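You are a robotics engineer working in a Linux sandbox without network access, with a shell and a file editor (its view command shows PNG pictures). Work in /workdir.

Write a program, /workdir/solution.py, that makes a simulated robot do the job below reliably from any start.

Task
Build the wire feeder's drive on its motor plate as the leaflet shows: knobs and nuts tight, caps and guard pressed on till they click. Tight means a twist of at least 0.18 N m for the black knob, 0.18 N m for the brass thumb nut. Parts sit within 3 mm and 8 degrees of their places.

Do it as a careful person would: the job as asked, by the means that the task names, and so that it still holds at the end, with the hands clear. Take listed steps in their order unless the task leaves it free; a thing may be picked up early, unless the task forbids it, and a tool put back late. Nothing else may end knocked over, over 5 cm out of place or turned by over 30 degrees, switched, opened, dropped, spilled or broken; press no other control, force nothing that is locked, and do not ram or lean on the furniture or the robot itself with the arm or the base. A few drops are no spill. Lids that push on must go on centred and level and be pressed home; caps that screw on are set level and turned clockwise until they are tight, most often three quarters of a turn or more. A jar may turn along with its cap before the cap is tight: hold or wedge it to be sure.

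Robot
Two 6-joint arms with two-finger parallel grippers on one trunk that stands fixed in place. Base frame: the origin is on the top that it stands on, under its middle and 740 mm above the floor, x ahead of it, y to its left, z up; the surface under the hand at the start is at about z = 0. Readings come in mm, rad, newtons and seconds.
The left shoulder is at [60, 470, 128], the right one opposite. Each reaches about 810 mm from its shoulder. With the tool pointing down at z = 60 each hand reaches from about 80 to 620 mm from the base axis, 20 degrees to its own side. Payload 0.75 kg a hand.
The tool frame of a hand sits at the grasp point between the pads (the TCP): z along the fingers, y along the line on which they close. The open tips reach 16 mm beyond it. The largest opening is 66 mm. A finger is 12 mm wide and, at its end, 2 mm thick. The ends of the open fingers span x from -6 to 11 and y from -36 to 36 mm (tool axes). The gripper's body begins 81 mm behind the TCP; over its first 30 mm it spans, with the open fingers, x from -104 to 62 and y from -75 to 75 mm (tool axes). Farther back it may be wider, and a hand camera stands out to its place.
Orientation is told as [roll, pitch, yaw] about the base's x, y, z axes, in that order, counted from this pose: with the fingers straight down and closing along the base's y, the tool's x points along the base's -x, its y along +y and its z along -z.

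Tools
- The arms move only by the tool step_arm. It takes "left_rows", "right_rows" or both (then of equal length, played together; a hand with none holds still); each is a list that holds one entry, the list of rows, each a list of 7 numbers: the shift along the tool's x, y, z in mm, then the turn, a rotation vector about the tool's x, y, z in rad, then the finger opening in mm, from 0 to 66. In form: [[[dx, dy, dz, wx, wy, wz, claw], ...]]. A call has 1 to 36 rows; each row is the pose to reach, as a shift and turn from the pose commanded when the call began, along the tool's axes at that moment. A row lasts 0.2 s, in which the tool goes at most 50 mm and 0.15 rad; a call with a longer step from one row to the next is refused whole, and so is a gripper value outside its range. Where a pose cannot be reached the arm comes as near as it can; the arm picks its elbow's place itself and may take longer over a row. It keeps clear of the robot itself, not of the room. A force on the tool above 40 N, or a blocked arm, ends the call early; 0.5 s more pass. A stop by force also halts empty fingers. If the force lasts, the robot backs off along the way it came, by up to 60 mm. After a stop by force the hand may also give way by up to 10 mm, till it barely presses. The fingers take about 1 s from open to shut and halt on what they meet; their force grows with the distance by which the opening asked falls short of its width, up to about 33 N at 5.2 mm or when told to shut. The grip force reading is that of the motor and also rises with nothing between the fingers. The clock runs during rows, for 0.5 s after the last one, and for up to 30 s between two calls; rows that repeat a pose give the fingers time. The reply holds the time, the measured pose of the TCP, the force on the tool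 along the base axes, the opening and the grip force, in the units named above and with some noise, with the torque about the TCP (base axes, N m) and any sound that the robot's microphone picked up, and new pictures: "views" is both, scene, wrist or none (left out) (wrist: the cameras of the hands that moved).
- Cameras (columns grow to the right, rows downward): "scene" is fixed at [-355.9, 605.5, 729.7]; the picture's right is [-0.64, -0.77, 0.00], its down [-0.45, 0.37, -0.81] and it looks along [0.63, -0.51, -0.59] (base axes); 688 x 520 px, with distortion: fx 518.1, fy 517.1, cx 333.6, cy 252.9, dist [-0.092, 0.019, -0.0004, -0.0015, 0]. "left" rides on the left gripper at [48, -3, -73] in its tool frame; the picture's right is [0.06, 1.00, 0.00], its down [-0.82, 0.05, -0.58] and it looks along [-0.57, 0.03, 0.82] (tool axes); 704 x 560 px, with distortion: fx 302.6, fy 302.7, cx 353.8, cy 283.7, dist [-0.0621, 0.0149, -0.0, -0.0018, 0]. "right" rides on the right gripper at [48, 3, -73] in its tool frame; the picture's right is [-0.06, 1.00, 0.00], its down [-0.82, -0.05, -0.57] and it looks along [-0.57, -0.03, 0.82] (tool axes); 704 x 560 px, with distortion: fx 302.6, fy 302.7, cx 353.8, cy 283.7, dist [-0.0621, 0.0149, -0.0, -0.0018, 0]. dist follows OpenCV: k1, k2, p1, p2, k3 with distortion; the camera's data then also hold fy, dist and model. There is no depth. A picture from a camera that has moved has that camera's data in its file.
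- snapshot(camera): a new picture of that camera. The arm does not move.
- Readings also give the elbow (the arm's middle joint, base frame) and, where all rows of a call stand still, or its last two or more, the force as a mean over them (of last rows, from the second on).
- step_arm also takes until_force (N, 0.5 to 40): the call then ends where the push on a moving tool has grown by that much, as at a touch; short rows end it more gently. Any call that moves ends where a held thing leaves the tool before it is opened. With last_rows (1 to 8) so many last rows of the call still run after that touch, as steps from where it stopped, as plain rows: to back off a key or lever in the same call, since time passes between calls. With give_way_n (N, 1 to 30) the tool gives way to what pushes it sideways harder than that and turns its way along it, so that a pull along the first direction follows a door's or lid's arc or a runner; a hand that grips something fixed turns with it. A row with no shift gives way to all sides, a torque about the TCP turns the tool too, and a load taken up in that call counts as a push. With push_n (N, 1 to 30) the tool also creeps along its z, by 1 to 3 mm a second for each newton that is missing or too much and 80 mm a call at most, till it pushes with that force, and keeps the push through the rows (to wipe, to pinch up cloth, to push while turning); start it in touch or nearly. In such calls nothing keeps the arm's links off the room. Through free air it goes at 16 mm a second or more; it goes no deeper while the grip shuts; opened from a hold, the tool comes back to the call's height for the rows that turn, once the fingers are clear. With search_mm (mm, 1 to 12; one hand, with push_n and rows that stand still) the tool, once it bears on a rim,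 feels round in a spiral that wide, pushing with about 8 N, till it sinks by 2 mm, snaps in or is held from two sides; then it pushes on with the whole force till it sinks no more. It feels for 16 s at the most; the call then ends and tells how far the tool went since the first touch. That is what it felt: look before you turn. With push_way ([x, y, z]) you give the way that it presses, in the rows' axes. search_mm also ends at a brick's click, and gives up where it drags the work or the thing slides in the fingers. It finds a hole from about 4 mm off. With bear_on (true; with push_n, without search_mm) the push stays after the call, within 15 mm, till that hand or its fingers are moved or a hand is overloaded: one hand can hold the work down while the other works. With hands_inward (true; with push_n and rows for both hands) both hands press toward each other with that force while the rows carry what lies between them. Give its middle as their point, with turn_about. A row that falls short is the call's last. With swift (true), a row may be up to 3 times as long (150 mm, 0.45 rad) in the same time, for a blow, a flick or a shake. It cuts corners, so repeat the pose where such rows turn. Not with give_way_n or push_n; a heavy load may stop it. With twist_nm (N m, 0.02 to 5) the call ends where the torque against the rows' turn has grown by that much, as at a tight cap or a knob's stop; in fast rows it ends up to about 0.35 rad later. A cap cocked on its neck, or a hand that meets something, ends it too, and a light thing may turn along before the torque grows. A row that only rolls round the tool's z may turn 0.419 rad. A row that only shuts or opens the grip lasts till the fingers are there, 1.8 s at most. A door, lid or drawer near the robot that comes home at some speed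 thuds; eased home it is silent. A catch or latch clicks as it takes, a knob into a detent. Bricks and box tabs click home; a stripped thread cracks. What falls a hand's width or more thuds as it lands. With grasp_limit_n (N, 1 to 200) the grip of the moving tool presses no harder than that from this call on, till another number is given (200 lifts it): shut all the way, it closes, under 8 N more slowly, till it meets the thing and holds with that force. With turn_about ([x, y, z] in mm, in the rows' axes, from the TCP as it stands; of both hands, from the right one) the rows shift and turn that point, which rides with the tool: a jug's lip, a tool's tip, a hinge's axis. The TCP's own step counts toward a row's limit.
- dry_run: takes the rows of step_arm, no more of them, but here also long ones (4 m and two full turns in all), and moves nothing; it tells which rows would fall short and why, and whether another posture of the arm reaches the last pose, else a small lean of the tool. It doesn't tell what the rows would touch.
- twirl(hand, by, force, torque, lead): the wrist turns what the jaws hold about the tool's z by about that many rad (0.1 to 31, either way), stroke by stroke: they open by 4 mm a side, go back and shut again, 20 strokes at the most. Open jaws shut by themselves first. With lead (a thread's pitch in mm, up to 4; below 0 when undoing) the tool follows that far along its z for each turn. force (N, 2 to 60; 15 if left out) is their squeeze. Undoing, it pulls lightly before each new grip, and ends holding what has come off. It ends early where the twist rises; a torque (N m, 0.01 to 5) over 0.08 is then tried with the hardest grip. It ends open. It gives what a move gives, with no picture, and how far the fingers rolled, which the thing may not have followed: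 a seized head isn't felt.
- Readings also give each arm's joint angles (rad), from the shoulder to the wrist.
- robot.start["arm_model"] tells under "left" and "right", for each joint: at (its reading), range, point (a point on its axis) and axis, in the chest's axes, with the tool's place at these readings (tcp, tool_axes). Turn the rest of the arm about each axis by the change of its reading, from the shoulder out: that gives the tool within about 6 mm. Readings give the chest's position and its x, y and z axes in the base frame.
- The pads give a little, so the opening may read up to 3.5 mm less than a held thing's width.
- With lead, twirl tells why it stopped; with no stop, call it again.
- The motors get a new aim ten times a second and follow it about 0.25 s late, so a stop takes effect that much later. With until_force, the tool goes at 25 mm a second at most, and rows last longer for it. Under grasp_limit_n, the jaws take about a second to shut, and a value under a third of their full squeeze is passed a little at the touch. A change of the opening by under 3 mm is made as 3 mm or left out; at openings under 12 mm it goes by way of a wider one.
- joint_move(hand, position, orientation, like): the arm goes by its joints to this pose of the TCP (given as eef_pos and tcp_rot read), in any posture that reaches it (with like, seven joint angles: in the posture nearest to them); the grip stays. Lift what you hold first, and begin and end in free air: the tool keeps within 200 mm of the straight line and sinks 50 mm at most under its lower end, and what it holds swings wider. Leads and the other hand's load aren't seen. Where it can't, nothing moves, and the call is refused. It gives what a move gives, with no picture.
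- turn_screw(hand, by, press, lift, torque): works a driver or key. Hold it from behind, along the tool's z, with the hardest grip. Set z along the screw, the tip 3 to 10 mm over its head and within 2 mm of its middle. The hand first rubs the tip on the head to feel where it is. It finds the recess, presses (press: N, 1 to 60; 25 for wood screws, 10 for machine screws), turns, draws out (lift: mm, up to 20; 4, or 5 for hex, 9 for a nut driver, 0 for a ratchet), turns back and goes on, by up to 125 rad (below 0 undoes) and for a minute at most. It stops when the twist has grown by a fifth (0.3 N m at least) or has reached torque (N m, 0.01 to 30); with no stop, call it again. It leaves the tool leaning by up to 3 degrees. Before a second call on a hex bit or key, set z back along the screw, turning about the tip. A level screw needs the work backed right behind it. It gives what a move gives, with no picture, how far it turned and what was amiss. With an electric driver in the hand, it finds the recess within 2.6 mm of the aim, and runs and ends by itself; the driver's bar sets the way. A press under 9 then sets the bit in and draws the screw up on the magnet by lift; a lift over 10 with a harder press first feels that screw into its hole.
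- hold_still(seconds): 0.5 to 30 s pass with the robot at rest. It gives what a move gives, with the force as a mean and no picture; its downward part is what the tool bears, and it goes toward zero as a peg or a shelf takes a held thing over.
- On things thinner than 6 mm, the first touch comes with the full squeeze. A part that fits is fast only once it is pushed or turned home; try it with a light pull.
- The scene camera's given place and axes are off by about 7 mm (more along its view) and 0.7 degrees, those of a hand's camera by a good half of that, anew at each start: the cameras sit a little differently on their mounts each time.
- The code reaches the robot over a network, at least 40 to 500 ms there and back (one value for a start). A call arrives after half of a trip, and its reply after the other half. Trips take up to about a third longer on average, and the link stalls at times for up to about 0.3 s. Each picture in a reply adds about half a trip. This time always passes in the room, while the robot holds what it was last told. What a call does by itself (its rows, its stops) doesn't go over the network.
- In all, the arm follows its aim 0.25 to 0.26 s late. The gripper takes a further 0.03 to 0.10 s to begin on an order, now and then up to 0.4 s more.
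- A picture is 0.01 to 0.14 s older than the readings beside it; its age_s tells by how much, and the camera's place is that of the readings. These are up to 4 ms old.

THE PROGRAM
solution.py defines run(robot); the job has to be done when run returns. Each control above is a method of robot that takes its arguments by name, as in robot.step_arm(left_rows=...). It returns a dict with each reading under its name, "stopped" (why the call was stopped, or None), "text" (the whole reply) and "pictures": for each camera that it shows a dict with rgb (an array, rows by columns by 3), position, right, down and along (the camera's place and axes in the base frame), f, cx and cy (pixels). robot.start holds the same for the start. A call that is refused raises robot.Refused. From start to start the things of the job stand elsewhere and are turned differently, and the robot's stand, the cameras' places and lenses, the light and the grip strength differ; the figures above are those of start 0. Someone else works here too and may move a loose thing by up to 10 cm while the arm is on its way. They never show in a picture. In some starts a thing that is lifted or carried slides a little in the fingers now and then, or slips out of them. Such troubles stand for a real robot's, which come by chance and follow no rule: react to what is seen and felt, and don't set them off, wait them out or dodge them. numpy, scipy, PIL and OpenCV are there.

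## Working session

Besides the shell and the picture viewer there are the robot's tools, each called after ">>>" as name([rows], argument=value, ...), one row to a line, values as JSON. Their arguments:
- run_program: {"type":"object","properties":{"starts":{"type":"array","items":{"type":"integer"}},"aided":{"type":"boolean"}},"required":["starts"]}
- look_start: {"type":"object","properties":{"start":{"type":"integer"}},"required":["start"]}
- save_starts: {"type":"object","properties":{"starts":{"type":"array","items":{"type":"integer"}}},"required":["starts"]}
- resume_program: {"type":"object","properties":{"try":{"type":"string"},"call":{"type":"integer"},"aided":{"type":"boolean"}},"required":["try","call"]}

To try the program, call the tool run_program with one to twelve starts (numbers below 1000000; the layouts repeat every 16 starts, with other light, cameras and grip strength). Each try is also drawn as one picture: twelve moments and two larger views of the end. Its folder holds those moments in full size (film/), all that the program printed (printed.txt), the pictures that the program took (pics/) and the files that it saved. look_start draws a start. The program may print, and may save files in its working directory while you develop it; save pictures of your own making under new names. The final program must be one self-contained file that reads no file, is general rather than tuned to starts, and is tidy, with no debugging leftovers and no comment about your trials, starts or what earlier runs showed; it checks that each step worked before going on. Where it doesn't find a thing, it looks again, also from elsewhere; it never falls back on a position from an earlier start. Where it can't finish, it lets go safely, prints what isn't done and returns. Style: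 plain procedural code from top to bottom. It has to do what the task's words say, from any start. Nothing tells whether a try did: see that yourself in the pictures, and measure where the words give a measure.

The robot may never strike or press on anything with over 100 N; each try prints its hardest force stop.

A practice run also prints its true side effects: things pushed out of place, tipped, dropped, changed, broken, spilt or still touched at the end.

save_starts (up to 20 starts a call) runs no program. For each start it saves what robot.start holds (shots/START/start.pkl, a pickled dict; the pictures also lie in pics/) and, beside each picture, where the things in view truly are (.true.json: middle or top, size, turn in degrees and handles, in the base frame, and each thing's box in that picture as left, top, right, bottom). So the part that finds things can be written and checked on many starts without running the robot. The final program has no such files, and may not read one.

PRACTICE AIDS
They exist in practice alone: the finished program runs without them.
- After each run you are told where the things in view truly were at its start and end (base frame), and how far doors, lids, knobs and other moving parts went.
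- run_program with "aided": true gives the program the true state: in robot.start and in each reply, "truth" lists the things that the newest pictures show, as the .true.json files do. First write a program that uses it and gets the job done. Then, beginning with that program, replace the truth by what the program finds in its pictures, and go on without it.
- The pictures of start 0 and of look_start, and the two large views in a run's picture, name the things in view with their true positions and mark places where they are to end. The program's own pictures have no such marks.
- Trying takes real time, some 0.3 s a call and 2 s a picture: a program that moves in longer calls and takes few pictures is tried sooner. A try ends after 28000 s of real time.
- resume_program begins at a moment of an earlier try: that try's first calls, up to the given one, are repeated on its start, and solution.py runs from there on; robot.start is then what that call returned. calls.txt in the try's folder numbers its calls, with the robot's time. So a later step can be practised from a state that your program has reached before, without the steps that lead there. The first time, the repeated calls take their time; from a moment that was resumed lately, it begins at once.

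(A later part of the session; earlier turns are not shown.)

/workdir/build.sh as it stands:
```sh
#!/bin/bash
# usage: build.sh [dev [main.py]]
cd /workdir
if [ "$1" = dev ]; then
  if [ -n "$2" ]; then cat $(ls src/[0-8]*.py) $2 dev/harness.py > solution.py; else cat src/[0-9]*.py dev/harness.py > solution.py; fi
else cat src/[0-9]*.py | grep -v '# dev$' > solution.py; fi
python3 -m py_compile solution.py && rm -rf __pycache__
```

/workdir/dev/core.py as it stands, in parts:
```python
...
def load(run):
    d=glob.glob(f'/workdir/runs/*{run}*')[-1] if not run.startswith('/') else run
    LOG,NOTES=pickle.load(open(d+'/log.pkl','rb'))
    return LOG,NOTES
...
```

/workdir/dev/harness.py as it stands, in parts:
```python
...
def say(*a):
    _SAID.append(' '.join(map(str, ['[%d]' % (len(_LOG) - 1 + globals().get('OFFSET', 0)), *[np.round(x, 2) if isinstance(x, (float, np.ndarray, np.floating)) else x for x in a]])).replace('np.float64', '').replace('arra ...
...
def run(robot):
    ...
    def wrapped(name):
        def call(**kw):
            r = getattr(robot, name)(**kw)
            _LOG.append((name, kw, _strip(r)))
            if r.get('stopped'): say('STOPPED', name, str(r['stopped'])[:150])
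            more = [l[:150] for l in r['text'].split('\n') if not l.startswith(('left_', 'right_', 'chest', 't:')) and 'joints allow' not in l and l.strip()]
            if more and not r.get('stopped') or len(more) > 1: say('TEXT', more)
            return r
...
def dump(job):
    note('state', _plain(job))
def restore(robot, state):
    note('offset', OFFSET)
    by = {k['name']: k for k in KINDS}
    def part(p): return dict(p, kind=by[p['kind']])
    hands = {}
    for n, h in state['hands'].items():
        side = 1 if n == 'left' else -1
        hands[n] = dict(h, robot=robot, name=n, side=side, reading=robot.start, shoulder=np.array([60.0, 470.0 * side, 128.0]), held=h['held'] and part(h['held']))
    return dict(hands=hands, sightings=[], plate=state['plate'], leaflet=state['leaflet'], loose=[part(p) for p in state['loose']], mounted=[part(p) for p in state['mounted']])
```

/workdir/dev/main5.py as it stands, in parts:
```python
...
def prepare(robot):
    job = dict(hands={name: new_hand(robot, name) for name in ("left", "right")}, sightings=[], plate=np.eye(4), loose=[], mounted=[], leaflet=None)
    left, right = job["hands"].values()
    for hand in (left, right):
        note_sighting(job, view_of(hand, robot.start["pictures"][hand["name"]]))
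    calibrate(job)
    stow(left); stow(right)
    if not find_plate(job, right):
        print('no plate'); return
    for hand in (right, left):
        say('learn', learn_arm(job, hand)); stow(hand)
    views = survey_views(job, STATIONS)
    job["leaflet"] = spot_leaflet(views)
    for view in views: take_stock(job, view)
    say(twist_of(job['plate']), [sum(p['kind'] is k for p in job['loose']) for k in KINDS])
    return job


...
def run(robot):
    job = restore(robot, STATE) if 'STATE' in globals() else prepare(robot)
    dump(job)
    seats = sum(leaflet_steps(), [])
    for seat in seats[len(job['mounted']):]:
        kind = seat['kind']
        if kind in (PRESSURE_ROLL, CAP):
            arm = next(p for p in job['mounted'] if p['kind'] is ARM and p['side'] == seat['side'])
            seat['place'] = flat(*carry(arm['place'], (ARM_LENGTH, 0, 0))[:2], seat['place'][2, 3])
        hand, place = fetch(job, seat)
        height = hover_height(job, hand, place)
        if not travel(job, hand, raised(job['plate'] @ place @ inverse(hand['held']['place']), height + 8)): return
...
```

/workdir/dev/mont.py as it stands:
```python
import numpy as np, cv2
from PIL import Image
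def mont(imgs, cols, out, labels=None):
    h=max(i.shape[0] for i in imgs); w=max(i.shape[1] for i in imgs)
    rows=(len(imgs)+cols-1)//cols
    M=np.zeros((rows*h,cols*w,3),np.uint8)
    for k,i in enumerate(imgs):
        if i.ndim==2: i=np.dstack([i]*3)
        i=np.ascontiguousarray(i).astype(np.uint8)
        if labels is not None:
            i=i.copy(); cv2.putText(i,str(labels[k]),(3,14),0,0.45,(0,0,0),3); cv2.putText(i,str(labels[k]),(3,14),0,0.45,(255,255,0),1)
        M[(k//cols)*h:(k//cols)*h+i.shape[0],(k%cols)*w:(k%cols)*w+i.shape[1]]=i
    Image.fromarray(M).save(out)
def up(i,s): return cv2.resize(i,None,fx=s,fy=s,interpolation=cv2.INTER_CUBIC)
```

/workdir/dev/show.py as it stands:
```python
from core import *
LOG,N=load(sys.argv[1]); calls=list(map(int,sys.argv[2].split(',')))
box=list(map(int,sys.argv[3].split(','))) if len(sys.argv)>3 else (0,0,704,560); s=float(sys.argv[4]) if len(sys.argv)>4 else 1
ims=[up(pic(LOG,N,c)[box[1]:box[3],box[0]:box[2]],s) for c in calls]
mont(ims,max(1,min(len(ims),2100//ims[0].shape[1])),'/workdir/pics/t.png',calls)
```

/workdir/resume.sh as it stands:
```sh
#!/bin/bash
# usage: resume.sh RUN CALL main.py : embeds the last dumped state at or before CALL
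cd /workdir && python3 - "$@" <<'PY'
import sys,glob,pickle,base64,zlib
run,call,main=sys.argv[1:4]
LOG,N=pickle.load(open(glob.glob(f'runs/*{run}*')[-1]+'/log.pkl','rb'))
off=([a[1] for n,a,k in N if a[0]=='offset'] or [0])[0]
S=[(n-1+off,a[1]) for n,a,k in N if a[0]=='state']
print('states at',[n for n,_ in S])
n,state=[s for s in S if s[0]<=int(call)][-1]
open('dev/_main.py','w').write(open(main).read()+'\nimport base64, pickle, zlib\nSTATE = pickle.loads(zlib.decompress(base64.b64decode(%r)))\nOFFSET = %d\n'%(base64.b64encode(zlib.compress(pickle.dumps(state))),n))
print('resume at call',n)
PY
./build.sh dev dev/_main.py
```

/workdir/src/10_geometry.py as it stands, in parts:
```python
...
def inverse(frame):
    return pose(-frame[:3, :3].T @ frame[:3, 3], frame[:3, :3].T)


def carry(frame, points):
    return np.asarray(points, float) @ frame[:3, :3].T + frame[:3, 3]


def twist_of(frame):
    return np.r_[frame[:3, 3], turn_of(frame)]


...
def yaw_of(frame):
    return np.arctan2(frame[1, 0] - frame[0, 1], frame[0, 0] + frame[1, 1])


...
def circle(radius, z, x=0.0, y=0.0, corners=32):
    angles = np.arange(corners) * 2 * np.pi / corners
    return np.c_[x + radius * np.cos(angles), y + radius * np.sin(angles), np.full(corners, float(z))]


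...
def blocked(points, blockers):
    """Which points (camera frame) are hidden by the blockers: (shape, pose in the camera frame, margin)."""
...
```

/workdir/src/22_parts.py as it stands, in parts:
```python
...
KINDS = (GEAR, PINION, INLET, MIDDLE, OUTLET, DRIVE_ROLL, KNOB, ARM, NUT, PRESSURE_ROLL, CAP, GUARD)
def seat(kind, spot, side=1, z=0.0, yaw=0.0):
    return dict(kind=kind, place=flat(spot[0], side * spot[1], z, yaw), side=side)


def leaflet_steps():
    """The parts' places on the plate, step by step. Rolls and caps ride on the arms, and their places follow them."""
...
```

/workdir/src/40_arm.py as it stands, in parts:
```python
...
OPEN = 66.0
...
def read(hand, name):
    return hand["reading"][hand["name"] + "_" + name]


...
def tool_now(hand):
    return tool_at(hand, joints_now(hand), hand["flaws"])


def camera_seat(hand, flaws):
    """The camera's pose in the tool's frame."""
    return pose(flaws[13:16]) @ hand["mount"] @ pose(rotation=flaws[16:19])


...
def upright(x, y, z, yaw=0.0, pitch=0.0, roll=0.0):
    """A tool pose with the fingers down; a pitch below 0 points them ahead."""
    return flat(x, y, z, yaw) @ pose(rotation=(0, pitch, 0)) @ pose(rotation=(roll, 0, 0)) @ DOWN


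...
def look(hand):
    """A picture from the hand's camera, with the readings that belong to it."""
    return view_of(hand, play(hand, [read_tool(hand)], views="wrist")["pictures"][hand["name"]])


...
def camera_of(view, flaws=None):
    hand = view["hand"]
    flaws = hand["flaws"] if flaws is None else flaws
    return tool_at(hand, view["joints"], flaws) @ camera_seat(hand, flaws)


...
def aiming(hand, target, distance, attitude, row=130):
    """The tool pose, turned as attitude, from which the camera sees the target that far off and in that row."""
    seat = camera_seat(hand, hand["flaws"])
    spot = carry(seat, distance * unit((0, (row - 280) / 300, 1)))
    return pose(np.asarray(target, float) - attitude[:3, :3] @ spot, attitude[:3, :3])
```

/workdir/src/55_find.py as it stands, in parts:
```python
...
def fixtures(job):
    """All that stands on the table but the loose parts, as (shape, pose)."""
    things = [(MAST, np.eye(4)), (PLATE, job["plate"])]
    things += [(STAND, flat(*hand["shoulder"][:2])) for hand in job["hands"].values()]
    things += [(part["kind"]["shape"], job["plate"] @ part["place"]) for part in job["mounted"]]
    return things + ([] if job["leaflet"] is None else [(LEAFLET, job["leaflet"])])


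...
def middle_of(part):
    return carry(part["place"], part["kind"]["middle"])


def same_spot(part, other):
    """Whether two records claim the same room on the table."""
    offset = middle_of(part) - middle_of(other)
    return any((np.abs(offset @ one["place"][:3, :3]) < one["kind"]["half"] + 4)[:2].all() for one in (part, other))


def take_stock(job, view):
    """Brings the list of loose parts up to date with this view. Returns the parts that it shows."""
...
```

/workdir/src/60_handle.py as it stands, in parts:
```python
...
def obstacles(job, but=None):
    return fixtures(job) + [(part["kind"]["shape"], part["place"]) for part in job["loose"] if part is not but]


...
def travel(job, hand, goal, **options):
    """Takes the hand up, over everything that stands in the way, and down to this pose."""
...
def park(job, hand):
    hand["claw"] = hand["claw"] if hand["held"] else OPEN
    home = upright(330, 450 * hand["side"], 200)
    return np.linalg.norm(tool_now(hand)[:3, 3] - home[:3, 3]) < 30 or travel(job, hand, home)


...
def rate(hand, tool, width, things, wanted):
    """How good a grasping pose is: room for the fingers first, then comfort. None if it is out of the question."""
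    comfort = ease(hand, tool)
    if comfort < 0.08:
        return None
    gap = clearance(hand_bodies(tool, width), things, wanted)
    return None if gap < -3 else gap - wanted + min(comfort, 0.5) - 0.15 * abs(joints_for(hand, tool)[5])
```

>>> resume_program(try="013_start0", call=159, aided=true)

```text
start 0: the program ran to its end; ended at 557 s after 82 calls; force stops 0; side effects: none; picture: runs/014_start0/film.png
truly, at the start (base frame, mm): brass pinion middle [460.0, 466.0, 10.0], turned 3.0 degrees; blue inlet guide middle [431.0, 142.0, 14.0], turned 4.0 degrees; black middle guide middle [147.0, -109.0, 14.0], turned 175.0 degrees; brass outlet guide middle [181.0, -347.0, 14.0], turned -5.0 degrees; white gear middle [270.0, 351.0, 11.0], turned -32.0 degrees; yellow drive roll middle [378.0, 271.0, 6.0], turned 135.0 degrees; green pressure arm middle [483.0, 351.0, 16.0], turned -175.0 degrees; silver pressure roll middle [163.0, 234.0, 6.0], turned 1.0 degrees; white gear middle [189.0, -190.0, 11.0], turned -33.0 degrees; yellow drive roll middle [204.0, -97.0, 6.0], turned 17.0 degrees; green pressure arm middle [488.0, -270.0, 16.0], turned 56.0 degrees; silver pressure roll middle [278.0, -214.0, 6.0], turned -61.0 degrees; black knob middle [453.0, -28.0, 14.0], turned 66.0 degrees; red cap middle [450.0, 83.0, 7.0], turned 43.0 degrees; brass thumb nut middle [408.0, 445.0, 9.0], turned 134.0 degrees; black knob middle [368.0, -112.0, 14.0], turned 6.0 degrees
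truly, at the end (base frame, mm): brass pinion middle [238.0, 100.0, 60.0], turned -96.0 degrees; blue inlet guide middle [275.0, 171.0, 64.0], turned -90.0 degrees; black middle guide middle [275.0, 100.0, 64.0], turned -91.0 degrees; brass outlet guide middle [181.0, -347.0, 14.0], turned -5.0 degrees; white gear middle [257.0, 132.0, 61.0], turned -63.0 degrees; yellow drive roll middle [378.0, 271.0, 6.0], turned 135.0 degrees; green pressure arm middle [483.0, 351.0, 16.0], turned -175.0 degrees; silver pressure roll middle [163.0, 234.0, 6.0], turned 1.0 degrees; white gear middle [256.0, 68.0, 61.0], turned 15.0 degrees; yellow drive roll middle [204.0, -97.0, 6.0], turned 17.0 degrees; green pressure arm middle [488.0, -270.0, 16.0], turned 56.0 degrees; silver pressure roll middle [278.0, -214.0, 6.0], turned -61.0 degrees; black knob middle [453.0, -28.0, 14.0], turned 66.0 degrees; red cap middle [450.0, 83.0, 7.0], turned 43.0 degrees; brass thumb nut middle [408.0, 445.0, 9.0], turned 134.0 degrees; black knob middle [368.0, -112.0, 14.0], turned 6.0 degrees
Traceback (most recent call last):
  File "solution.py", line 1545, in run
    _run(proxy)
    ~~~~^^^^^^^
  File "solution.py", line 1481, in run
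    hand, place = fetch(job, seat)
                  ~~~~~^^^^^^^^^^^
  File "solution.py", line 1462, in fetch
    part = parts[0]; hand, grasp, spot = plan_shift(job, part, ways)
                     ^^^^^^^^^^^^^^^^^
TypeError: cannot unpack non-iterable NoneType object

cpu 10
```

```bash
cd /workdir && grep -v "plate \[\|held \[" runs/014_start0/said.txt | cut -c1-160; cat > dev/t.py <<'E'
from core import *
LOG,N=load(sys.argv[1])
S=[a[1] for n,a,k in N if a[0]=='state'][-1]
for p in S['loose']: print(p['kind'],p['place'][:3,3],round(np.degrees(yaw_of(p['place']))),round(p['merit'],2),round(p['clarity'],2))
print(twist_of(S['plate']),twist_of(S['leaflet']))
E
cd dev && python3 t.py 014_start0
```

```text
[159] shift right [120.    40.     0.    -0.    -0.    -1.57]
[163] pick black middle guide right [ 151.68 -109.52   11.72] [(([ 153.9 , -107.83,   13.21]), (1.16))]
[167]   at grip [-0.48  0.25  2.46] 1.06 0.8
[168]   width 12.8 13.6
[174] STOPPED step_arm stopped in row 8 (right hand): the force on the tool changed by as much as was asked; the commanded pose now lies on the row's line, as f
[174]   down [1.1  0.03 2.85] [0.5, 2.3, 1.9]
[176] direct left 0.89 0.42
[183] pick black middle guide left [120.85  40.08  13.65] [(([119.98,  39.53,  13.45]), (0.98))]
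[188]   at grip [-0.4   0.5   0.68] 0.85 0.78
[189]   width 12.8 13.6
[194]   offset [-0.64  0.45 14.1   0.06  0.45  0.62]
[199]   offset [-0.1  -0.2  16.34 -0.43 -0.12  0.2 ]
[200]   down [ 0.52 -1.84  3.53] [0.4, 0.9, 3.0]
[201]   offset [ 1.44  0.36  4.47  0.54 -1.56 -0.56]
[204]   offset [ 3.9   3.56 25.08  0.66 -0.51  0.14]
[210]   offset [ 0.04  0.6  14.5   0.05  0.79  0.38]
[214]   offset [-0.06 -0.39 16.2  -0.21 -0.26 -0.07]
[215]   down [ 0.14 -0.6   1.37] [-0.4, -1.1, 1.0]
[216]   offset [ 1.57 -0.05  0.35 -0.03 -0.72 -0.58]
[219]   inspect black middle guide [-0.09  0.22 -0.47 -0.36  0.17 -0.52] 0.54
[219] direct left 0.78 0.4
[222] pick blue inlet guide left [437.88 143.01  13.08] [(([438.36, 144.45,  12.83]), (0.6))]
[227]   at grip [-0.39  0.57 -0.92] 0.62 0.65
[228]   width 12.8 13.6
[234]   offset [ 0.64 -1.92 10.5  -0.33 -0.35  0.85]
[236]   offset [ 0.11  0.21 11.88 -0.14 -0.03 -0.81]
[237] STOPPED step_arm stopped in row 9 (left hand): the force on the tool changed by as much as was asked; the commanded pose now lies on the row's line, as fa
[237]   down [ 0.51 -0.98 -0.39] [-1.1, 1.1, 1.7]
[238]   offset [ 0.8   0.47 -0.42  0.12 -0.26  0.12]
[241]   inspect blue inlet guide [ 0.15  0.29  0.95 -0.38  0.08  0.09] 0.54
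silver pressure roll [168.94 236.33  -0.48] 0 0.95 0.73
green pressure arm [ 483.95 -291.23   -0.1 ] 56 0.82 0.52
orange gear guard [ 374.54 -287.39    0.48] 177 0.72 0.6
black middle guide [29.9  61.43 -0.36] 119 0.47 0.11
silver pressure roll [ 285.1  -212.48    0.26] 0 0.64 0.68
brass thumb nut [416.77 447.47   0.02] 0 0.82 1.81
green pressure arm [515.1  355.76   0.23] -175 0.58 0.47
black knob [ 375.37 -112.31   -0.99] -12 1.19 0.96
red cap [179.29 -40.89  -1.01] 0 1.19 1.64
brass thumb nut [ 266.43 -102.82   -0.17] 0 1.0 1.34
black knob [ 200.54 -101.25   -0.13] 27 0.6 0.56
yellow drive roll [ 403.35 -112.72   -0.12] 0 0.42 0.9
brass outlet guide [ 184.3  -347.81   -0.35] 2 0.91 0.64
brass thumb nut [ 189.57 -369.64    0.83] 0 0.48 0.62
black knob [458.6  -25.92   0.72] 38 0.98 0.79
red cap [456.44  84.71  -1.09] 0 0.96 1.6
yellow drive roll [384.62 272.9    0.77] 0 0.88 1.38
[272.58 102.06  50.     0.     0.    -0.  ] [518.98  63.56   0.     0.     0.     0.07]
```

```bash
cd /workdir/dev && python3 show.py 013_start0 75,86,89,133,141,159 150,100,560,400 1.6
```

```text
(no output)
```

View /workdir/pics/t.png

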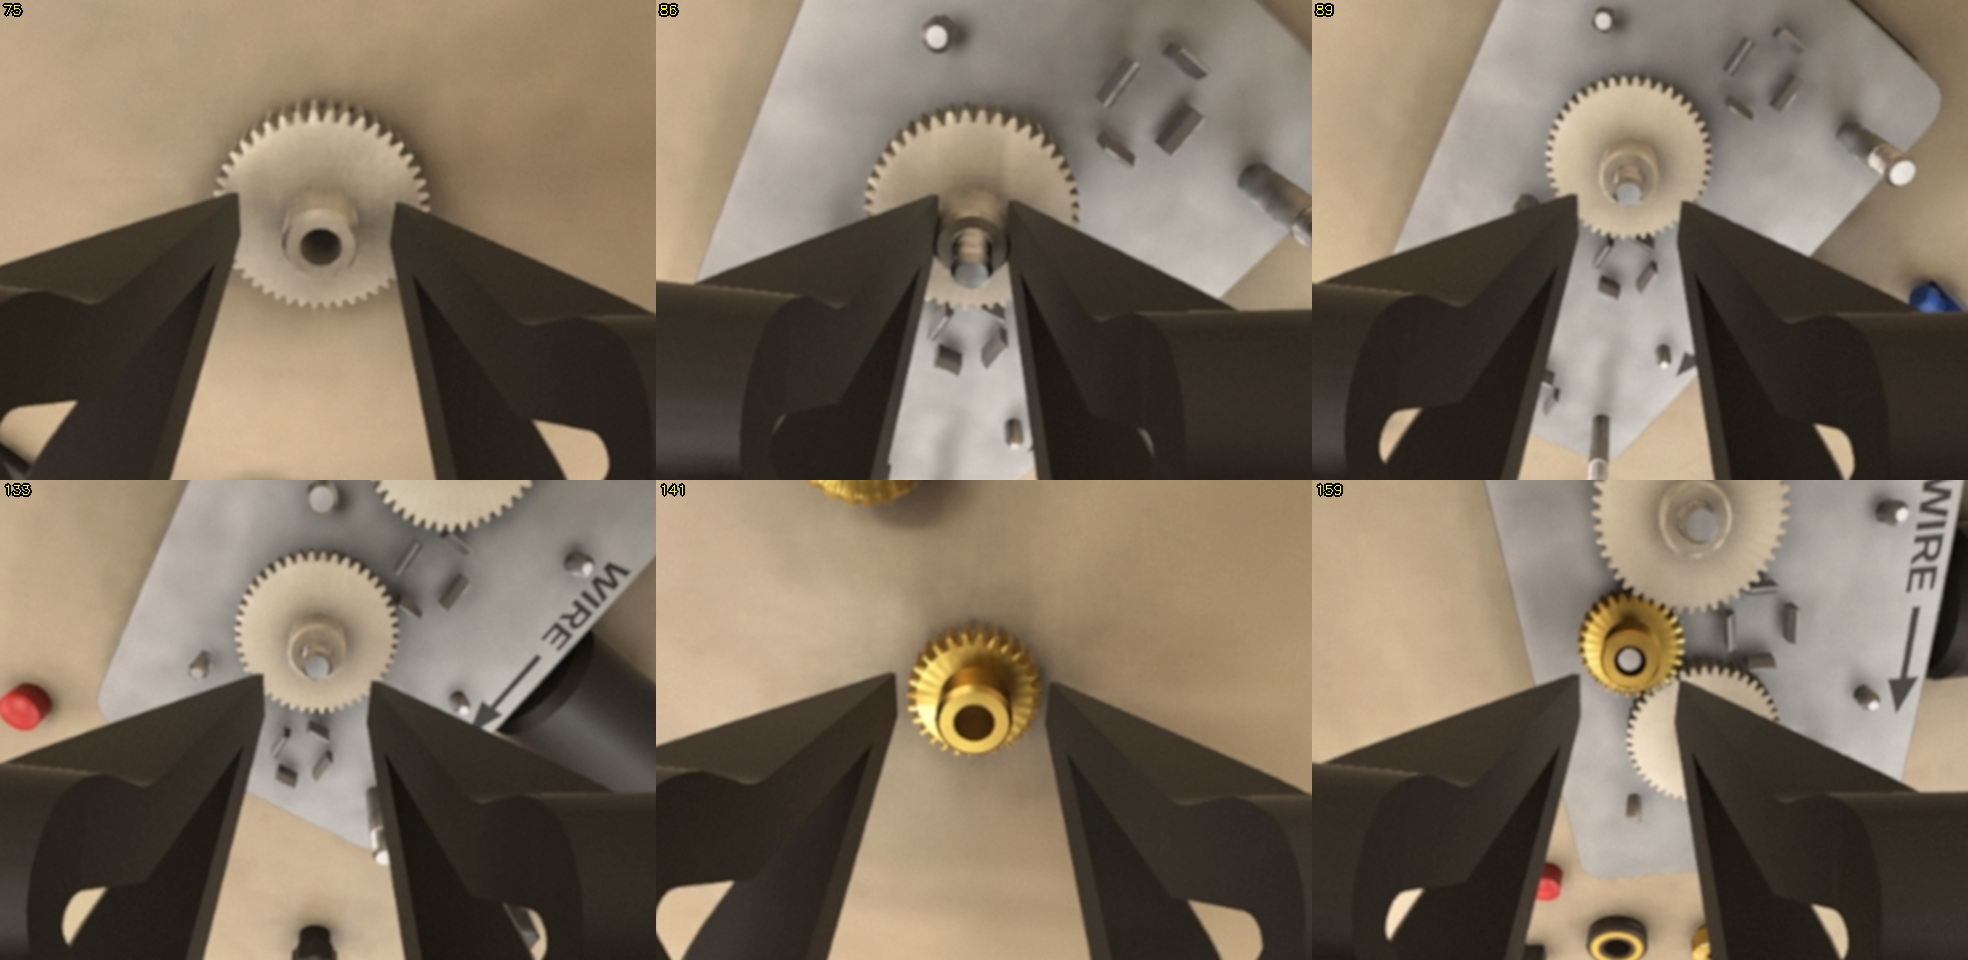

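```bash
cd /workdir && cat > src/62_stock.py <<'E'


# ---------------------------------------------------------------- keeping track of the loose parts

def clear_way(job, hand):
    """Gets the other hand out of this one's way."""
    for other in job["hands"].values():
        if other is not hand:
            park(job, other)


def look_at(job, target, distance=170.0):
    """Takes stock from a picture of this spot, from a side that hasn't been tried. Returns the parts that it shows."""
    things, options = obstacles(job), []
    for hand in job["hands"].values():
        for yaw in np.radians(np.arange(0, 360, 30)):
            for pitch in (0.0, -0.3, -0.6, 0.25):
                tool = aiming(hand, target, distance, upright(0, 0, 0, yaw, pitch), row=170)
                rating = None if hand["held"] or tool[2, 3] < 70 else rate(hand, tool, OPEN, things, 15.0)
                if rating is None:
                    continue
                camera = tool @ camera_seat(hand, hand["flaws"])
                back = inverse(camera)
                hidden = blocked(carry(back, target + circle(25, 0, corners=8)),
                                 [(shape, back @ place, 2.0) for shape, place in fixtures(job)]).mean()
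                known = sum(max(0, 1 - np.linalg.norm(camera[:3, 3] - eye) / 150) for eye in job["viewpoints"])
                way = np.linalg.norm(tool[:3, 3] - tool_now(hand)[:3, 3]) / 1000
                options.append((rating - 4 * hidden - known - way - 0.8 * abs(pitch + 0.1), hand, tool))
    if not options:
        return []
    _, hand, tool = max(options, key=lambda option: option[0])
    clear_way(job, hand)
    hand["claw"] = OPEN
    travel(job, hand, tool, rest=1)
    view = look(hand)
    job["viewpoints"].append(camera_of(view)[:3, 3])
    found = take_stock(job, view)
    say('look_at', hand['name'], target, [(p['kind']['name'], middle_of(p)[:2].round().tolist(), round(p['merit'], 2)) for p in found if np.linalg.norm(middle_of(p) - target) < 60])  # dev
    return found


def surplus(job, kind):
    """How many more parts of this kind are on record than the leaflet calls for."""
    held = [hand["held"] for hand in job["hands"].values() if hand["held"]]
    return (sum(part["kind"] is kind for part in job["loose"] + job["mounted"] + held)
            - sum(seat["kind"] is kind for step in leaflet_steps() for seat in step))


def clear_doubts(job):
    """Looks closely at each record that is weak, or of a kind that was counted too often."""
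    for _ in range(14):
        missing = any(surplus(job, kind) < 0 for kind in KINDS)
        doubtful = [part for part in job["loose"] if not part.get("checked") and
                    (surplus(job, part["kind"]) > 0 or part["merit"] < (0.75 if missing else 0.5))]
        if not doubtful:
            return
        part = min(doubtful, key=lambda part: part["merit"])
        part["clarity"] = 0.0
        found = look_at(job, middle_of(part))
        job["loose"] = [other for other in job["loose"] if other is not part]
        for other in found:
            other["checked"] = other["clarity"] > 1.2 or same_spot(part, other)
E
python3 - <<'E'
s=open('dev/main5.py').read()
s=s.replace("mounted=[], leaflet=None)","mounted=[], leaflet=None, viewpoints=[])")
s=s.replace("    dump(job)\n    seats =","    clear_doubts(job)\n    say([surplus(job, k) for k in KINDS])\n    dump(job)\n    seats =")
open('dev/main5.py','w').write(s)
s=open('dev/harness.py').read()
s=s.replace("sightings=[], plate=state","sightings=[], viewpoints=[], plate=state")
s=s.replace("str(r['stopped'])[:150])","str(r['stopped'])[:150].replace('the force on the tool changed by as much as was asked', 'touch').split('; the commanded')[0])")
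open('dev/harness.py','w').write(s)
E
./resume.sh 014_start0 300 dev/main5.py
```

```text
states at [159, 219, 241]
resume at call 241
```

>>> resume_program(try="014_start0", call=241, aided=true)

```text
start 0: the program ran to its end; ended at 3163 s after 833 calls; force stops 0; side effects: wd press1 on the floor; picture: runs/015_start0/film.png
truly, at the start (base frame, mm): brass pinion middle [460.0, 466.0, 10.0], turned 3.0 degrees; blue inlet guide middle [431.0, 142.0, 14.0], turned 4.0 degrees; black middle guide middle [147.0, -109.0, 14.0], turned 175.0 degrees; brass outlet guide middle [181.0, -347.0, 14.0], turned -5.0 degrees; white gear middle [270.0, 351.0, 11.0], turned -32.0 degrees; yellow drive roll middle [378.0, 271.0, 6.0], turned 135.0 degrees; green pressure arm middle [483.0, 351.0, 16.0], turned -175.0 degrees; silver pressure roll middle [163.0, 234.0, 6.0], turned 1.0 degrees; white gear middle [189.0, -190.0, 11.0], turned -33.0 degrees; yellow drive roll middle [204.0, -97.0, 6.0], turned 17.0 degrees; green pressure arm middle [488.0, -270.0, 16.0], turned 56.0 degrees; silver pressure roll middle [278.0, -214.0, 6.0], turned -61.0 degrees; black knob middle [453.0, -28.0, 14.0], turned 66.0 degrees; red cap middle [450.0, 83.0, 7.0], turned 43.0 degrees; brass thumb nut middle [408.0, 445.0, 9.0], turned 134.0 degrees; black knob middle [368.0, -112.0, 14.0], turned 6.0 degrees
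truly, at the end (base frame, mm): brass pinion middle [238.0, 100.0, 60.0], turned -96.0 degrees; blue inlet guide middle [275.0, 171.0, 64.0], turned -90.0 degrees; black middle guide middle [275.0, 100.0, 64.0], turned -89.0 degrees; brass outlet guide middle [271.0, 29.0, 63.0], turned 90.0 degrees; white gear middle [257.0, 132.0, 61.0], turned -63.0 degrees; yellow drive roll middle [257.0, 132.0, 66.0], turned 75.0 degrees; green pressure arm middle [301.0, 152.0, 66.0], turned -110.0 degrees; silver pressure roll middle [294.0, 131.0, 66.0], turned -100.0 degrees; white gear middle [256.0, 68.0, 61.0], turned 15.0 degrees; yellow drive roll middle [256.0, 67.0, 66.0], turned -24.0 degrees; green pressure arm middle [300.0, 47.0, 66.0], turned 112.0 degrees; silver pressure roll middle [635.0, -1395.0, -721.0], turned -80.0 degrees; black knob middle [256.0, 132.0, 86.0], turned 101.0 degrees; red cap middle [294.0, 132.0, 80.0], turned 13.0 degrees; brass thumb nut middle [309.0, 174.0, 83.0], turned -84.0 degrees; black knob middle [256.0, 68.0, 86.0], turned 1.0 degrees
cpu 118
```

```bash
cd /workdir && grep -v "plate \[\|held \[\|at grip\| width " runs/015_start0/said.txt | cut -c1-230
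```

```text
[245] look_at right [ 403.35 -112.72    5.88] [('black knob', [375.0, -110.0], (1.07))]
[250] look_at left [29.91 61.43 13.29] []
[255] TEXT ["right hand out of reach, approached as far as the arm can: row 15 (row 15: the arm would meet the robot's body; short by 8.0 mm and 0.0 rad)"]
[256] look_at right [-108.1   -47.13   13.34] []
[261] look_at right [ 189.58 -369.64    9.83] [('brass outlet guide', [190.0, -345.0], (0.93))]
[265] look_at right [397.04 -86.95   5.58] [('black knob', [374.0, -109.0], (0.97))]
[265] [0, 0, 0, 0, 0, 0, 0, 0, 0, 0, 0, 0]
[265] direct right 0.58 0.43
[269] pick brass outlet guide right [ 189.88 -345.16   13.99] [(([ 189.97, -345.84,   12.17]), (0.9))]
[280]   offset [-1.46  0.2  18.65  0.   -1.39  0.41]
[286]   offset [ 0.35  0.83  9.83 -0.39 -0.5   0.45]
[289]   offset [-0.09  0.05 11.56  0.16  0.32  0.06]
[290] STOPPED step_arm stopped in row 7 (right hand): touch
[290]   down [-0.13  0.36 -0.38] [-0.7, -1.8, -2.8]
[291]   offset [ 0.16  0.08 -0.31  0.13 -0.03 -0.18]
[294]   inspect brass outlet guide [ 0.    0.1  -0.43  0.02 -0.35 -0.71] 0.6
[294] direct left 0.71 0.22
[299] pick yellow drive roll left [384.63 272.88   6.77] [(([385.12, 273.56,   6.54]), (0.95))]
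[311]   offset [ 4.8   0.08 33.29 -0.78 -0.4   0.71]
[316]   offset [-0.61 -0.17 30.55 -0.33 -0.05  0.5 ]
[322]   offset [-0.08 -0.27 28.71 -0.3   0.11  0.27]
[323] STOPPED step_arm stopped in row 15 (left hand): touch
[323]   down [ 0.02 -0.81  0.49] [-0.2, 1.2, 3.2]
[324]   offset [ 0.88 -0.47 -0.04  0.16 -0.29  0.58]
[327]   inspect yellow drive roll [ 0.12 -0.53  0.54  0.91  0.3  -0.  ] 0.64
[327] direct left 0.34 0.23
[331] pick yellow drive roll left [209.53 -94.01   5.85] [(([208.38, -96.27,   8.5 ]), (0.93))]
[350] direct left 0.24 0.23
[354] pick yellow drive roll left [208.38 -96.27   8.5 ] [(([208.61, -95.84,   8.66]), (1.03))]
[366]   offset [ 0.91  3.25 35.3  -0.02 -0.54  0.29]
[372]   offset [ 0.2  -0.31 28.81  0.02  0.1   0.08]
[373]   down [-0.08 -0.49  0.91] [-0.3, -0.3, 0.7]
[374]   offset [ 0.18 -0.42  0.08  0.03  0.2   0.43]
[377]   inspect yellow drive roll [-0.09 -0.19  0.55 -0.06  0.3  -0.  ] 0.78
[377] shift right [120.     0.     0.     0.     0.     1.05]
[381] pick black knob right [458.73 -26.09  15.22] [(([459.12, -25.95,  16.23]), (1.18))]
[393] STOPPED step_arm stopped in row 8 (right hand): touch
[393]   down [0.19 0.78 4.3 ] [-1.4, 0.3, 0.4]
[395] direct left 0.99 0.49
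[402] pick black knob left [120.09   1.21  14.  ] [(([118.58,   3.14,  15.18]), (1.01))]
[413]   offset [ 1.07 -0.56 21.62 -0.38  0.58  0.42]
[416]   offset [ 0.17  0.67 16.87 -0.08  0.23  0.08]
[419]   offset [ 0.16  0.52 18.48 -0.04  0.45 -0.08]
[420] STOPPED step_arm stopped in row 7 (left hand): touch
[420]   down [-0.67  0.63  8.31] [0.1, 0.0, 1.4]
[421]   offset [ 2.48  2.29  8.39  0.99 -0.65 -0.13]
[422] TEXT ['fingers rolled: 12.008', 'strokes: 5']
[422]   twirl [-1.71  1.87  6.34] 38.8 {'stopped': None, 't': 1023.1, 'fingers rolled': 12.008, 'strokes': 5}
[423] TEXT ['fingers rolled: 12.008', 'strokes: 5']
[423]   twirl [-0.83  2.45  1.77] 38.8 {'stopped': None, 't': 1074.4, 'fingers rolled': 12.008, 'strokes': 5}
[424] TEXT ['fingers rolled: 12.008', 'strokes: 5']
[424]   twirl [-0.94  1.86 -0.07] 38.8 {'stopped': None, 't': 1124.9, 'fingers rolled': 12.008, 'strokes': 5}
[425] STOPPED twirl the twist at the wrist rose to the torque asked for
[425] TEXT ['fingers rolled: 1.99', 'strokes: 3', 'stopped: the twist at the wrist rose to the torque asked for']
[425]   twirl [-1.91  1.81 -2.43] 39.2 {'stopped': 'the twist at the wrist rose to the torque asked for', 't': 1150.3, 'fingers rolled': 1.99, 'strokes': 3}
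[428]   inspect black knob [-0.1   0.28  0.36 -0.77  0.04 34.15] 0.53
[428] shift right [140.    20.     0.     0.     0.     1.05]
[431] pick black knob right [ 373.91 -109.32   16.58] [(([ 374.61, -110.96,   16.64]), (1.18))]
[450] shift right [140.    20.     0.     0.     0.     1.05]
[453] pick black knob right [ 374.61 -110.96   16.64] [(([ 374.52, -110.95,   16.44]), (1.14))]
[471] shift right [140.    20.     0.     0.     0.     1.05]
[474] pick black knob right [ 374.52 -110.95   16.44] [(([ 374.65, -111.03,   16.5 ]), (1.17))]
[487] STOPPED step_arm stopped in row 7 (right hand): touch
[487]   down [ 0.8  -0.22  5.1 ] [0.8, 2.7, 1.3]
[489] direct left 0.99 0.49
[496] pick black knob left [140.84  19.76  14.  ] [(([139.36,  21.55,  15.45]), (1.03))]
[508]   offset [ 1.98 -0.08 19.89 -0.55  0.81 -0.15]
[513]   offset [ 0.59  0.31 16.99 -0.14  0.09 -0.52]
[519]   offset [ 0.19 -0.08 18.74  0.06 -0.01 -0.72]
[520] STOPPED step_arm stopped in row 7 (left hand): touch
[520]   down [-0.41  0.81  9.24] [-0.3, 1.2, -0.8]
[521]   offset [ 3.27  3.09 11.98  2.22 -2.01  0.04]
[522] TEXT ['fingers rolled: 12.008', 'strokes: 5']
[522]   twirl [-1.79  3.49 -6.83] 58.8 {'stopped': None, 't': 1401.5, 'fingers rolled': 12.008, 'strokes': 5}
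[523] TEXT ['fingers rolled: 12.008', 'strokes: 5']
[523]   twirl [-0.6   3.43 -9.26] 38.8 {'stopped': None, 't': 1453.3, 'fingers rolled': 12.008, 'strokes': 5}
[524] TEXT ['fingers rolled: 12.008', 'strokes: 5']
[524]   twirl [ -0.23   2.47 -10.09] 38.8 {'stopped': None, 't': 1504.7, 'fingers rolled': 12.008, 'strokes': 5}
[525] STOPPED twirl the twist at the wrist rose to the torque asked for
[525] TEXT ['fingers rolled: 2.775', 'strokes: 4', 'stopped: the twist at the wrist rose to the torque asked for']
[525]   twirl [ -1.84   3.02 -12.05] 39.2 {'stopped': 'the twist at the wrist rose to the torque asked for', 't': 1537.8, 'fingers rolled': 2.775, 'strokes': 4}
[528]   inspect black knob [ 0.13  0.29  0.61 -0.39  0.11 25.83] 0.53
[528] direct left 0.32 0.45
[533] pick green pressure arm left [491.98 353.64  15.78] [(([490.17, 353.35,  16.72]), (0.79))]
[546]   offset [ 1.72 -1.02 40.74  0.04 -0.49 -0.35]
[550]   offset [-0.2  -0.25 41.47 -0.12  0.05  0.22]
[551] STOPPED step_arm stopped in row 7 (left hand): touch
[551]   down [-0.51  0.6  31.16] [0.3, 0.8, -1.9]
[552]   offset [-0.39 -0.76 31.79 -0.55 -0.05  0.11]
[555]   offset [ 1.25  3.54 49.77  1.16 -0.16 -0.04]
[561]   offset [ 1.33 -0.1  42.25  0.11 -0.01 -0.13]
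[563]   offset [-0.39  0.2  42.29 -0.23 -0.06  0.07]
[564] STOPPED step_arm stopped in row 7 (left hand): touch
[564]   down [-0.4   0.3  31.98] [-0.1, -0.3, -1.1]
[565]   offset [-0.2  -0.94 32.36 -0.22 -0.05  0.19]
[568]   offset [ 2.01  2.52 50.63  1.19 -0.48 -0.02]
[574]   offset [ 0.28  0.01 42.39 -0.2   0.04  0.12]
[575] STOPPED step_arm stopped in row 21 (left hand): touch
[575]   down [-0.07  0.12  0.24] [-1.0, 1.0, 1.9]
[576]   offset [ 0.33  0.27  0.57  2.8  -0.04 -0.24]
[579]   inspect green pressure arm [ 0.11  0.11  0.76  1.63  0.32 -0.26] 0.77
[579] direct right 0.57 0.45
[583] pick green pressure arm right [ 496.34 -272.87   15.83] [(([ 496.83, -268.74,   16.95]), (0.74))]
[601]   offset [ 0.29 -0.36 44.29 -1.62 -0.31 -0.48]
[607]   offset [ 1.15  0.5  41.68 -0.3   0.11 -0.32]
[613]   offset [ 0.75  0.53 44.92 -0.38  0.36 -0.05]
[619]   offset [-0.38 -1.7  43.04 -0.53 -0.23  0.04]
[625]   offset [-0.21  0.66 41.24  0.45  0.12 -0.15]
[626]   down [0.67 0.63 1.1 ] [1.4, 3.3, 6.4]
[627]   offset [ 0.4  -0.42  1.6   1.29  0.07 -0.4 ]
[630]   inspect green pressure arm [ 0.32 -0.37  1.28  1.31  0.56 -0.28] 0.79
[630] direct left 0.99 0.49
[636] pick brass thumb nut left [416.77 447.48   9.02] [(([416.63, 447.74,   7.88]), (0.89))]
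[647]   offset [-1.44 -1.77 20.36 -0.52 -0.13 -0.31]
[653]   offset [-1.28 -0.32 18.53 -0.27  0.34 -0.61]
[659]   offset [-0.79  1.03 18.97  0.12 -0.03 -0.56]
[664]   offset [ 0.27 -0.16 19.19 -0.12  0.09 -0.79]
[665] STOPPED step_arm stopped in row 6 (left hand): touch
[665]   down [ 0.14 -0.16 10.68] [-0.5, 0.2, 0.2]
[666]   offset [-0.91 -0.06 10.43 -0.02  3.19 -0.73]
[667] TEXT ['fingers rolled: 12.008', 'strokes: 5']
[667]   twirl [-0.05  2.52  2.59] 38.8 {'stopped': None, 't': 1914.1, 'fingers rolled': 12.008, 'strokes': 5}
[668] TEXT ['fingers rolled: 12.008', 'strokes: 5']
[668]   twirl [-1.67  2.37  0.91] 38.8 {'stopped': None, 't': 1965.8, 'fingers rolled': 12.008, 'strokes': 5}
[669] TEXT ['fingers rolled: 12.008', 'strokes: 5']
[669]   twirl [-0.88  4.26 -3.55] 38.8 {'stopped': None, 't': 2017.2, 'fingers rolled': 12.008, 'strokes': 5}
[670] STOPPED twirl the twist at the wrist rose to the torque asked for
[670] TEXT ['fingers rolled: 5.027', 'strokes: 4', 'stopped: the twist at the wrist rose to the torque asked for']
[670]   twirl [-1.37  1.96 -5.32] 39.2 {'stopped': 'the twist at the wrist rose to the torque asked for', 't': 2055.3, 'fingers rolled': 5.027, 'strokes': 4}
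[673]   inspect brass thumb nut [-0.16  0.3   0.01 -0.37 -0.4   0.  ] 0.68
[674]   inspect green pressure arm [ 0.01  0.12 -0.34  0.19 -0.19 -0.03] 0.76
[674] direct right 0.65 0.5
[678] pick brass thumb nut right [ 268.19 -101.03    9.97] [(([ 267.14, -101.6 ,    9.31]), (1.1))]
[696]   offset [-1.77  0.76 17.47 -0.7  -0.53 -0.11]
[702]   offset [ 0.75  0.57 23.56  0.09 -0.57 -0.11]
[708]   offset [ 1.36  0.02 24.08 -0.   -0.29 -0.56]
[714]   offset [ 0.13  0.22 19.55  0.04 -0.19 -0.78]
[715] STOPPED step_arm stopped in row 8 (right hand): touch
[715]   down [ 0.23 -0.06  9.45] [-1.3, -2.7, -4.9]
[716]   offset [-0.52 -0.15  9.78  0.21  0.48 -0.77]
[717] TEXT ['fingers rolled: 12.008', 'strokes: 5']
[717]   twirl [-2.76 -0.7  -5.56] 66.0 {'stopped': None, 't': 2232.3, 'fingers rolled': 12.008, 'strokes': 5}
[718] TEXT ['fingers rolled: 4.712', 'strokes: 3']
[718]   twirl [-0.84 -0.03 -8.86] 66.0 {'stopped': None, 't': 2294.2, 'fingers rolled': 4.712, 'strokes': 3}
[719] TEXT ['fingers rolled: 5.794', 'strokes: 5']
[719]   twirl [ -0.31   0.97 -17.85] 56.4 {'stopped': None, 't': 2363.9, 'fingers rolled': 5.794, 'strokes': 5}
[720] STOPPED twirl the twist at the wrist rose to the torque asked for
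[720] TEXT ['fingers rolled: 5.411', 'strokes: 4', 'stopped: the twist at the wrist rose to the torque asked for']
[720]   twirl [  2.85  -4.08 -31.04] 54.0 {'stopped': 'the twist at the wrist rose to the torque asked for', 't': 2407.4, 'fingers rolled': 5.411, 'strokes': 4}
[723]   inspect brass thumb nut [-0.08  0.73  4.15 -1.23 -0.19 -0.  ] 0.71
[724]   inspect green pressure arm [-0.21 -0.15 -2.01 -0.18  0.26  2.3 ] 0.68
[724] direct left -1.18 -1.67
[730] pick silver pressure roll left [168.93 236.33   5.52] [(([169.21, 235.86,   4.52]), (0.72))]
[740]   offset [-1.98  3.24 40.79 -1.04  0.61 -0.1 ]
[746]   offset [ 0.38  0.74 42.13  0.19  0.03 -0.11]
[750]   offset [-0.11  0.25 41.84  0.19  0.02 -0.12]
[751] STOPPED step_arm stopped in row 20 (left hand): touch
[751]   down [0.41 0.26 1.33] [-1.5, 1.1, 2.1]
[752]   offset [-0.15  0.7   1.72  0.54 -0.02 -0.54]
[755]   inspect silver pressure roll [ 0.13 -0.11  0.53  0.04 -0.01  0.  ] 0.76
[755] shift right [140.    20.     0.     0.     0.     0.52]
[761] pick silver pressure roll right [ 284.56 -215.52    5.51] [(([ 285.4 , -211.94,    6.6 ]), (0.78))]
[773] STOPPED step_arm stopped in row 8 (right hand): touch
[773]   down [-0.45  1.11  4.62] [0.6, 1.0, 0.5]
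[775] direct left -2.61 -3.11
[782] pick silver pressure roll left [139.55  21.22   6.  ] [(([138.02,  21.92,   5.66]), (0.62))]
[795]   offset [-1.82  3.46 40.21 -0.72  0.51  0.4 ]
[798]   offset [-0.16 -0.54 41.98 -0.18  0.16  0.54]
[799] STOPPED step_arm stopped in row 17 (left hand): touch
[799]   down [ 0.75 -1.8  13.99] [-0.1, 0.9, -0.4]
[800]   offset [-0.24 -0.45 14.22 -1.54 -0.01  0.4 ]
[803]   offset [ 3.12  1.82 49.36 -0.38 -0.46  0.11]
[809]   offset [-1.05  0.35 39.75  0.5   0.34  0.35]
[811]   offset [-0.33 -0.01 41.78  0.21  0.28  0.47]
[812] STOPPED step_arm stopped in row 19 (left hand): touch
[812]   down [1.41 0.15 7.4 ] [1.1, -0.3, -0.5]
[813]   offset [-0.23  0.86  8.26 -7.22  0.73  0.39]
[816]   offset [ 2.32  0.9  51.44 -2.86 -0.74 -0.22]
[819]   offset [-0.35  0.31 42.37 -0.5   0.09 -0.55]
[820] STOPPED step_arm stopped in row 17 (left hand): touch
[820]   down [ 0.39 -1.23 12.81] [0.1, -0.1, -0.3]
[821]   offset [ 0.15 -0.9  13.45 -1.85  0.18 -0.4 ]
[824]   offset [ 3.75 -0.34 52.44  0.01 -0.69 -0.18]
[830]   offset [-0.39  0.62 41.85 -0.43 -0.27 -0.05]
[833]   offset [-0.02  0.16 42.85 -0.04 -0.01 -0.21]
[834] STOPPED step_arm stopped in row 20 (left hand): touch
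[834]   down [ 0.87 -0.49  2.53] [-0.7, 1.4, 1.1]
[835]   offset [ 0.85  0.92  2.52  0.69 -0.24 -0.06]
[839] TEXT ['heard: thud']
[839]   inspect silver pressure roll [-0.33 -0.22 -1.36  0.33 -0.5   0.  ] 0.14
[839] direct left 0.66 0.44
[840] TEXT ['heard: thud']
[843] pick red cap left [456.44  84.72   5.91] [(([455.98,  85.05,   6.51]), (1.03))]
[860] direct left 0.68 0.44
[864] pick red cap left [455.98  85.05   6.51] [(([455.94,  84.87,   6.5 ]), (1.02))]
[882] direct left 0.68 0.44
[886] pick red cap left [455.94  84.87   6.5 ] [(([456.  ,  85.24,   6.67]), (1.05))]
[908]   offset [-0.27 -2.31 13.97 -0.23 -0.21 -0.04]
[911]   offset [-0.6  -0.38 15.48  0.14  0.15  0.01]
[914]   offset [-0.66  0.75 15.87  0.21  0.1   0.09]
[917]   offset [ 0.43 -0.41 16.96 -0.13 -0.32  0.21]
[918] STOPPED step_arm stopped in row 8 (left hand): touch
[918]   down [ 0.46 -0.11  6.03] [-0.1, 0.4, -0.1]
[919]   offset [-0.05  0.4   5.51  0.48 -0.2   0.5 ]
[920]   press [0.19 0.35 6.47] [0.63, 0.22, 0.83] {'stopped': None, 't': 2850.6}
[921]   press [ 0.54 -0.57  6.28] [0.32, 0.21, 1.42] {'stopped': None, 't': 2852.0}
[922]   press [ 0.84 -0.14  4.25] [-0.76, 1.92, 2.42] {'stopped': None, 't': 2853.3}
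[923]   press [ 0.79 -0.26  1.67] [0.12, 0.46, 1.49] {'stopped': None, 't': 2854.7}
[924]   press [ 0.99 -0.15  1.17] [0.0, 2.25, 7.78] {'stopped': None, 't': 2856.1}
[925]   press [ 0.98 -0.16  1.08] [-1.92, 3.98, 14.2] {'stopped': None, 't': 2857.4}
[926]   press [ 1.07 -0.18  1.  ] [-3.1, 5.79, 16.52] {'stopped': None, 't': 2858.8}
[927] TEXT ['heard: snap']
[927]   press [ 0.74  0.1  -0.08] [-4.03, 6.58, 18.75] {'stopped': None, 't': 2860.2, 'heard': 'snap'}
[928]   offset [ 0.53  0.32 -0.78 -0.1  -0.59  0.39]
[931]   inspect red cap [ 0.3   0.07 -0.06 -0.07  0.22  0.  ] 0.68
[931] direct left 0.89 0.43
[935] pick red cap left [177.17 -40.88   6.13] [(([176.71, -40.22,   6.95]), (0.93))]
[953] direct left 0.89 0.43
[957] pick red cap left [176.71 -40.22   6.95] [(([176.53, -40.32,   7.14]), (0.88))]
[976] direct left 0.89 0.43
[980] pick red cap left [176.53 -40.32   7.14] [(([176.51, -40.17,   7.22]), (0.88))]
[991]   offset [ 0.79  1.64 17.31 -0.52  0.16 -0.08]
[997]   offset [ 0.29  0.42 14.82 -0.25 -0.25 -0.22]
[998] STOPPED step_arm stopped in row 10 (left hand): touch
[998]   down [-0.19 -0.44  0.87] [-1.3, 1.6, 0.6]
[999]   offset [-0.73 -0.04  1.47 -0.19 -0.21  0.19]
[1000]   press [ 0.09 -0.86  0.88] [0.75, -0.62, 1.23] {'stopped': None, 't': 3005.6}
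[1001]   press [ 0.08 -0.97  0.8 ] [-0.92, 1.65, 8.41] {'stopped': None, 't': 3006.9}
[1002]   press [ 0.07 -0.97  0.71] [-1.74, 3.32, 11.97] {'stopped': None, 't': 3008.3}
[1003]   press [-0.04 -0.89  0.63] [-1.92, 4.17, 13.87] {'stopped': None, 't': 3009.7}
[1004]   press [ 0.04 -0.9   0.56] [-3.0, 5.39, 15.75] {'stopped': None, 't': 3011.1}
[1005]   press [ 0.03 -0.92  0.59] [-3.58, 6.53, 16.87] {'stopped': None, 't': 3012.4}
[1006]   press [ 0.11 -0.93  0.3 ] [-3.87, 7.59, 19.2] {'stopped': None, 't': 3013.8}
[1007] TEXT ['heard: snap']
[1007]   press [ 0.11 -0.42 -0.8 ] [-4.96, 9.77, 21.43] {'stopped': None, 't': 3015.2, 'heard': 'snap'}
[1008]   offset [-0.7  -0.46  0.25 -0.97  0.18  0.13]
[1011]   inspect red cap [-0.42 -0.35  1.03  0.56 -0.38  0.  ] 0.82
[1011] shift right [115.4   40.     0.     0.     0.     3.14]
[1015] pick orange gear guard right [ 378.41 -286.19   18.04] [(([ 380.13, -284.5 ,   19.35]), (0.83))]
[1028] STOPPED step_arm stopped in row 8 (right hand): touch
[1028]   down [-0.09 -0.44  4.77] [-0.4, -1.7, 1.3]
[1030] direct left 0.33 0.43
[1037] pick orange gear guard left [119.89  39.47  17.85] [(([118.99,  41.06,  20.46]), (0.87))]
[1048]   offset [ 2.78 -0.29 27.54  0.02  0.05 -0.05]
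[1054]   offset [ 0.75 -1.41 29.41 -0.93 -0.13 -0.33]
[1058]   offset [-0.08  0.65 26.71  0.5  -0.05 -0.09]
[1059] STOPPED step_arm stopped in row 10 (left hand): touch
[1059]   down [-0.24  1.07 11.84] [-0.8, 0.9, 0.3]
[1060]   offset [-0.56  2.12 12.23  0.68 -0.12  0.59]
[1061]   press [-0.41  1.26 12.44] [-0.22, 1.03, 0.16] {'stopped': None, 't': 3140.3}
[1062]   press [ 0.21 -0.17 11.58] [0.01, -0.25, 2.99] {'stopped': None, 't': 3141.7}
[1063]   press [ 0.58 -0.79 10.9 ] [-0.03, 0.54, 5.09] {'stopped': None, 't': 3143.1}
[1064]   press [ 0.84 -1.39 10.3 ] [0.49, 1.03, 7.24] {'stopped': None, 't': 3144.5}
[1065]   press [ 0.97 -2.12  7.63] [0.4, -1.42, 5.97] {'stopped': None, 't': 3145.8}
[1066]   press [ 1.03 -2.72  5.32] [0.73, -0.99, 5.96] {'stopped': None, 't': 3147.2}
[1067]   press [ 1.82 -2.42  4.24] [1.67, 0.6, 8.73] {'stopped': None, 't': 3148.6}
[1068]   press [ 2.51 -1.6   1.84] [1.03, 1.97, 7.06] {'stopped': None, 't': 3149.9}
[1069]   offset [ 3.2  -1.26  2.17 -0.2  -0.34 -0.16]
[1072]   inspect orange gear guard [ 0.13  0.08 31.69 -0.44  0.46  0.1 ] 0.4
```

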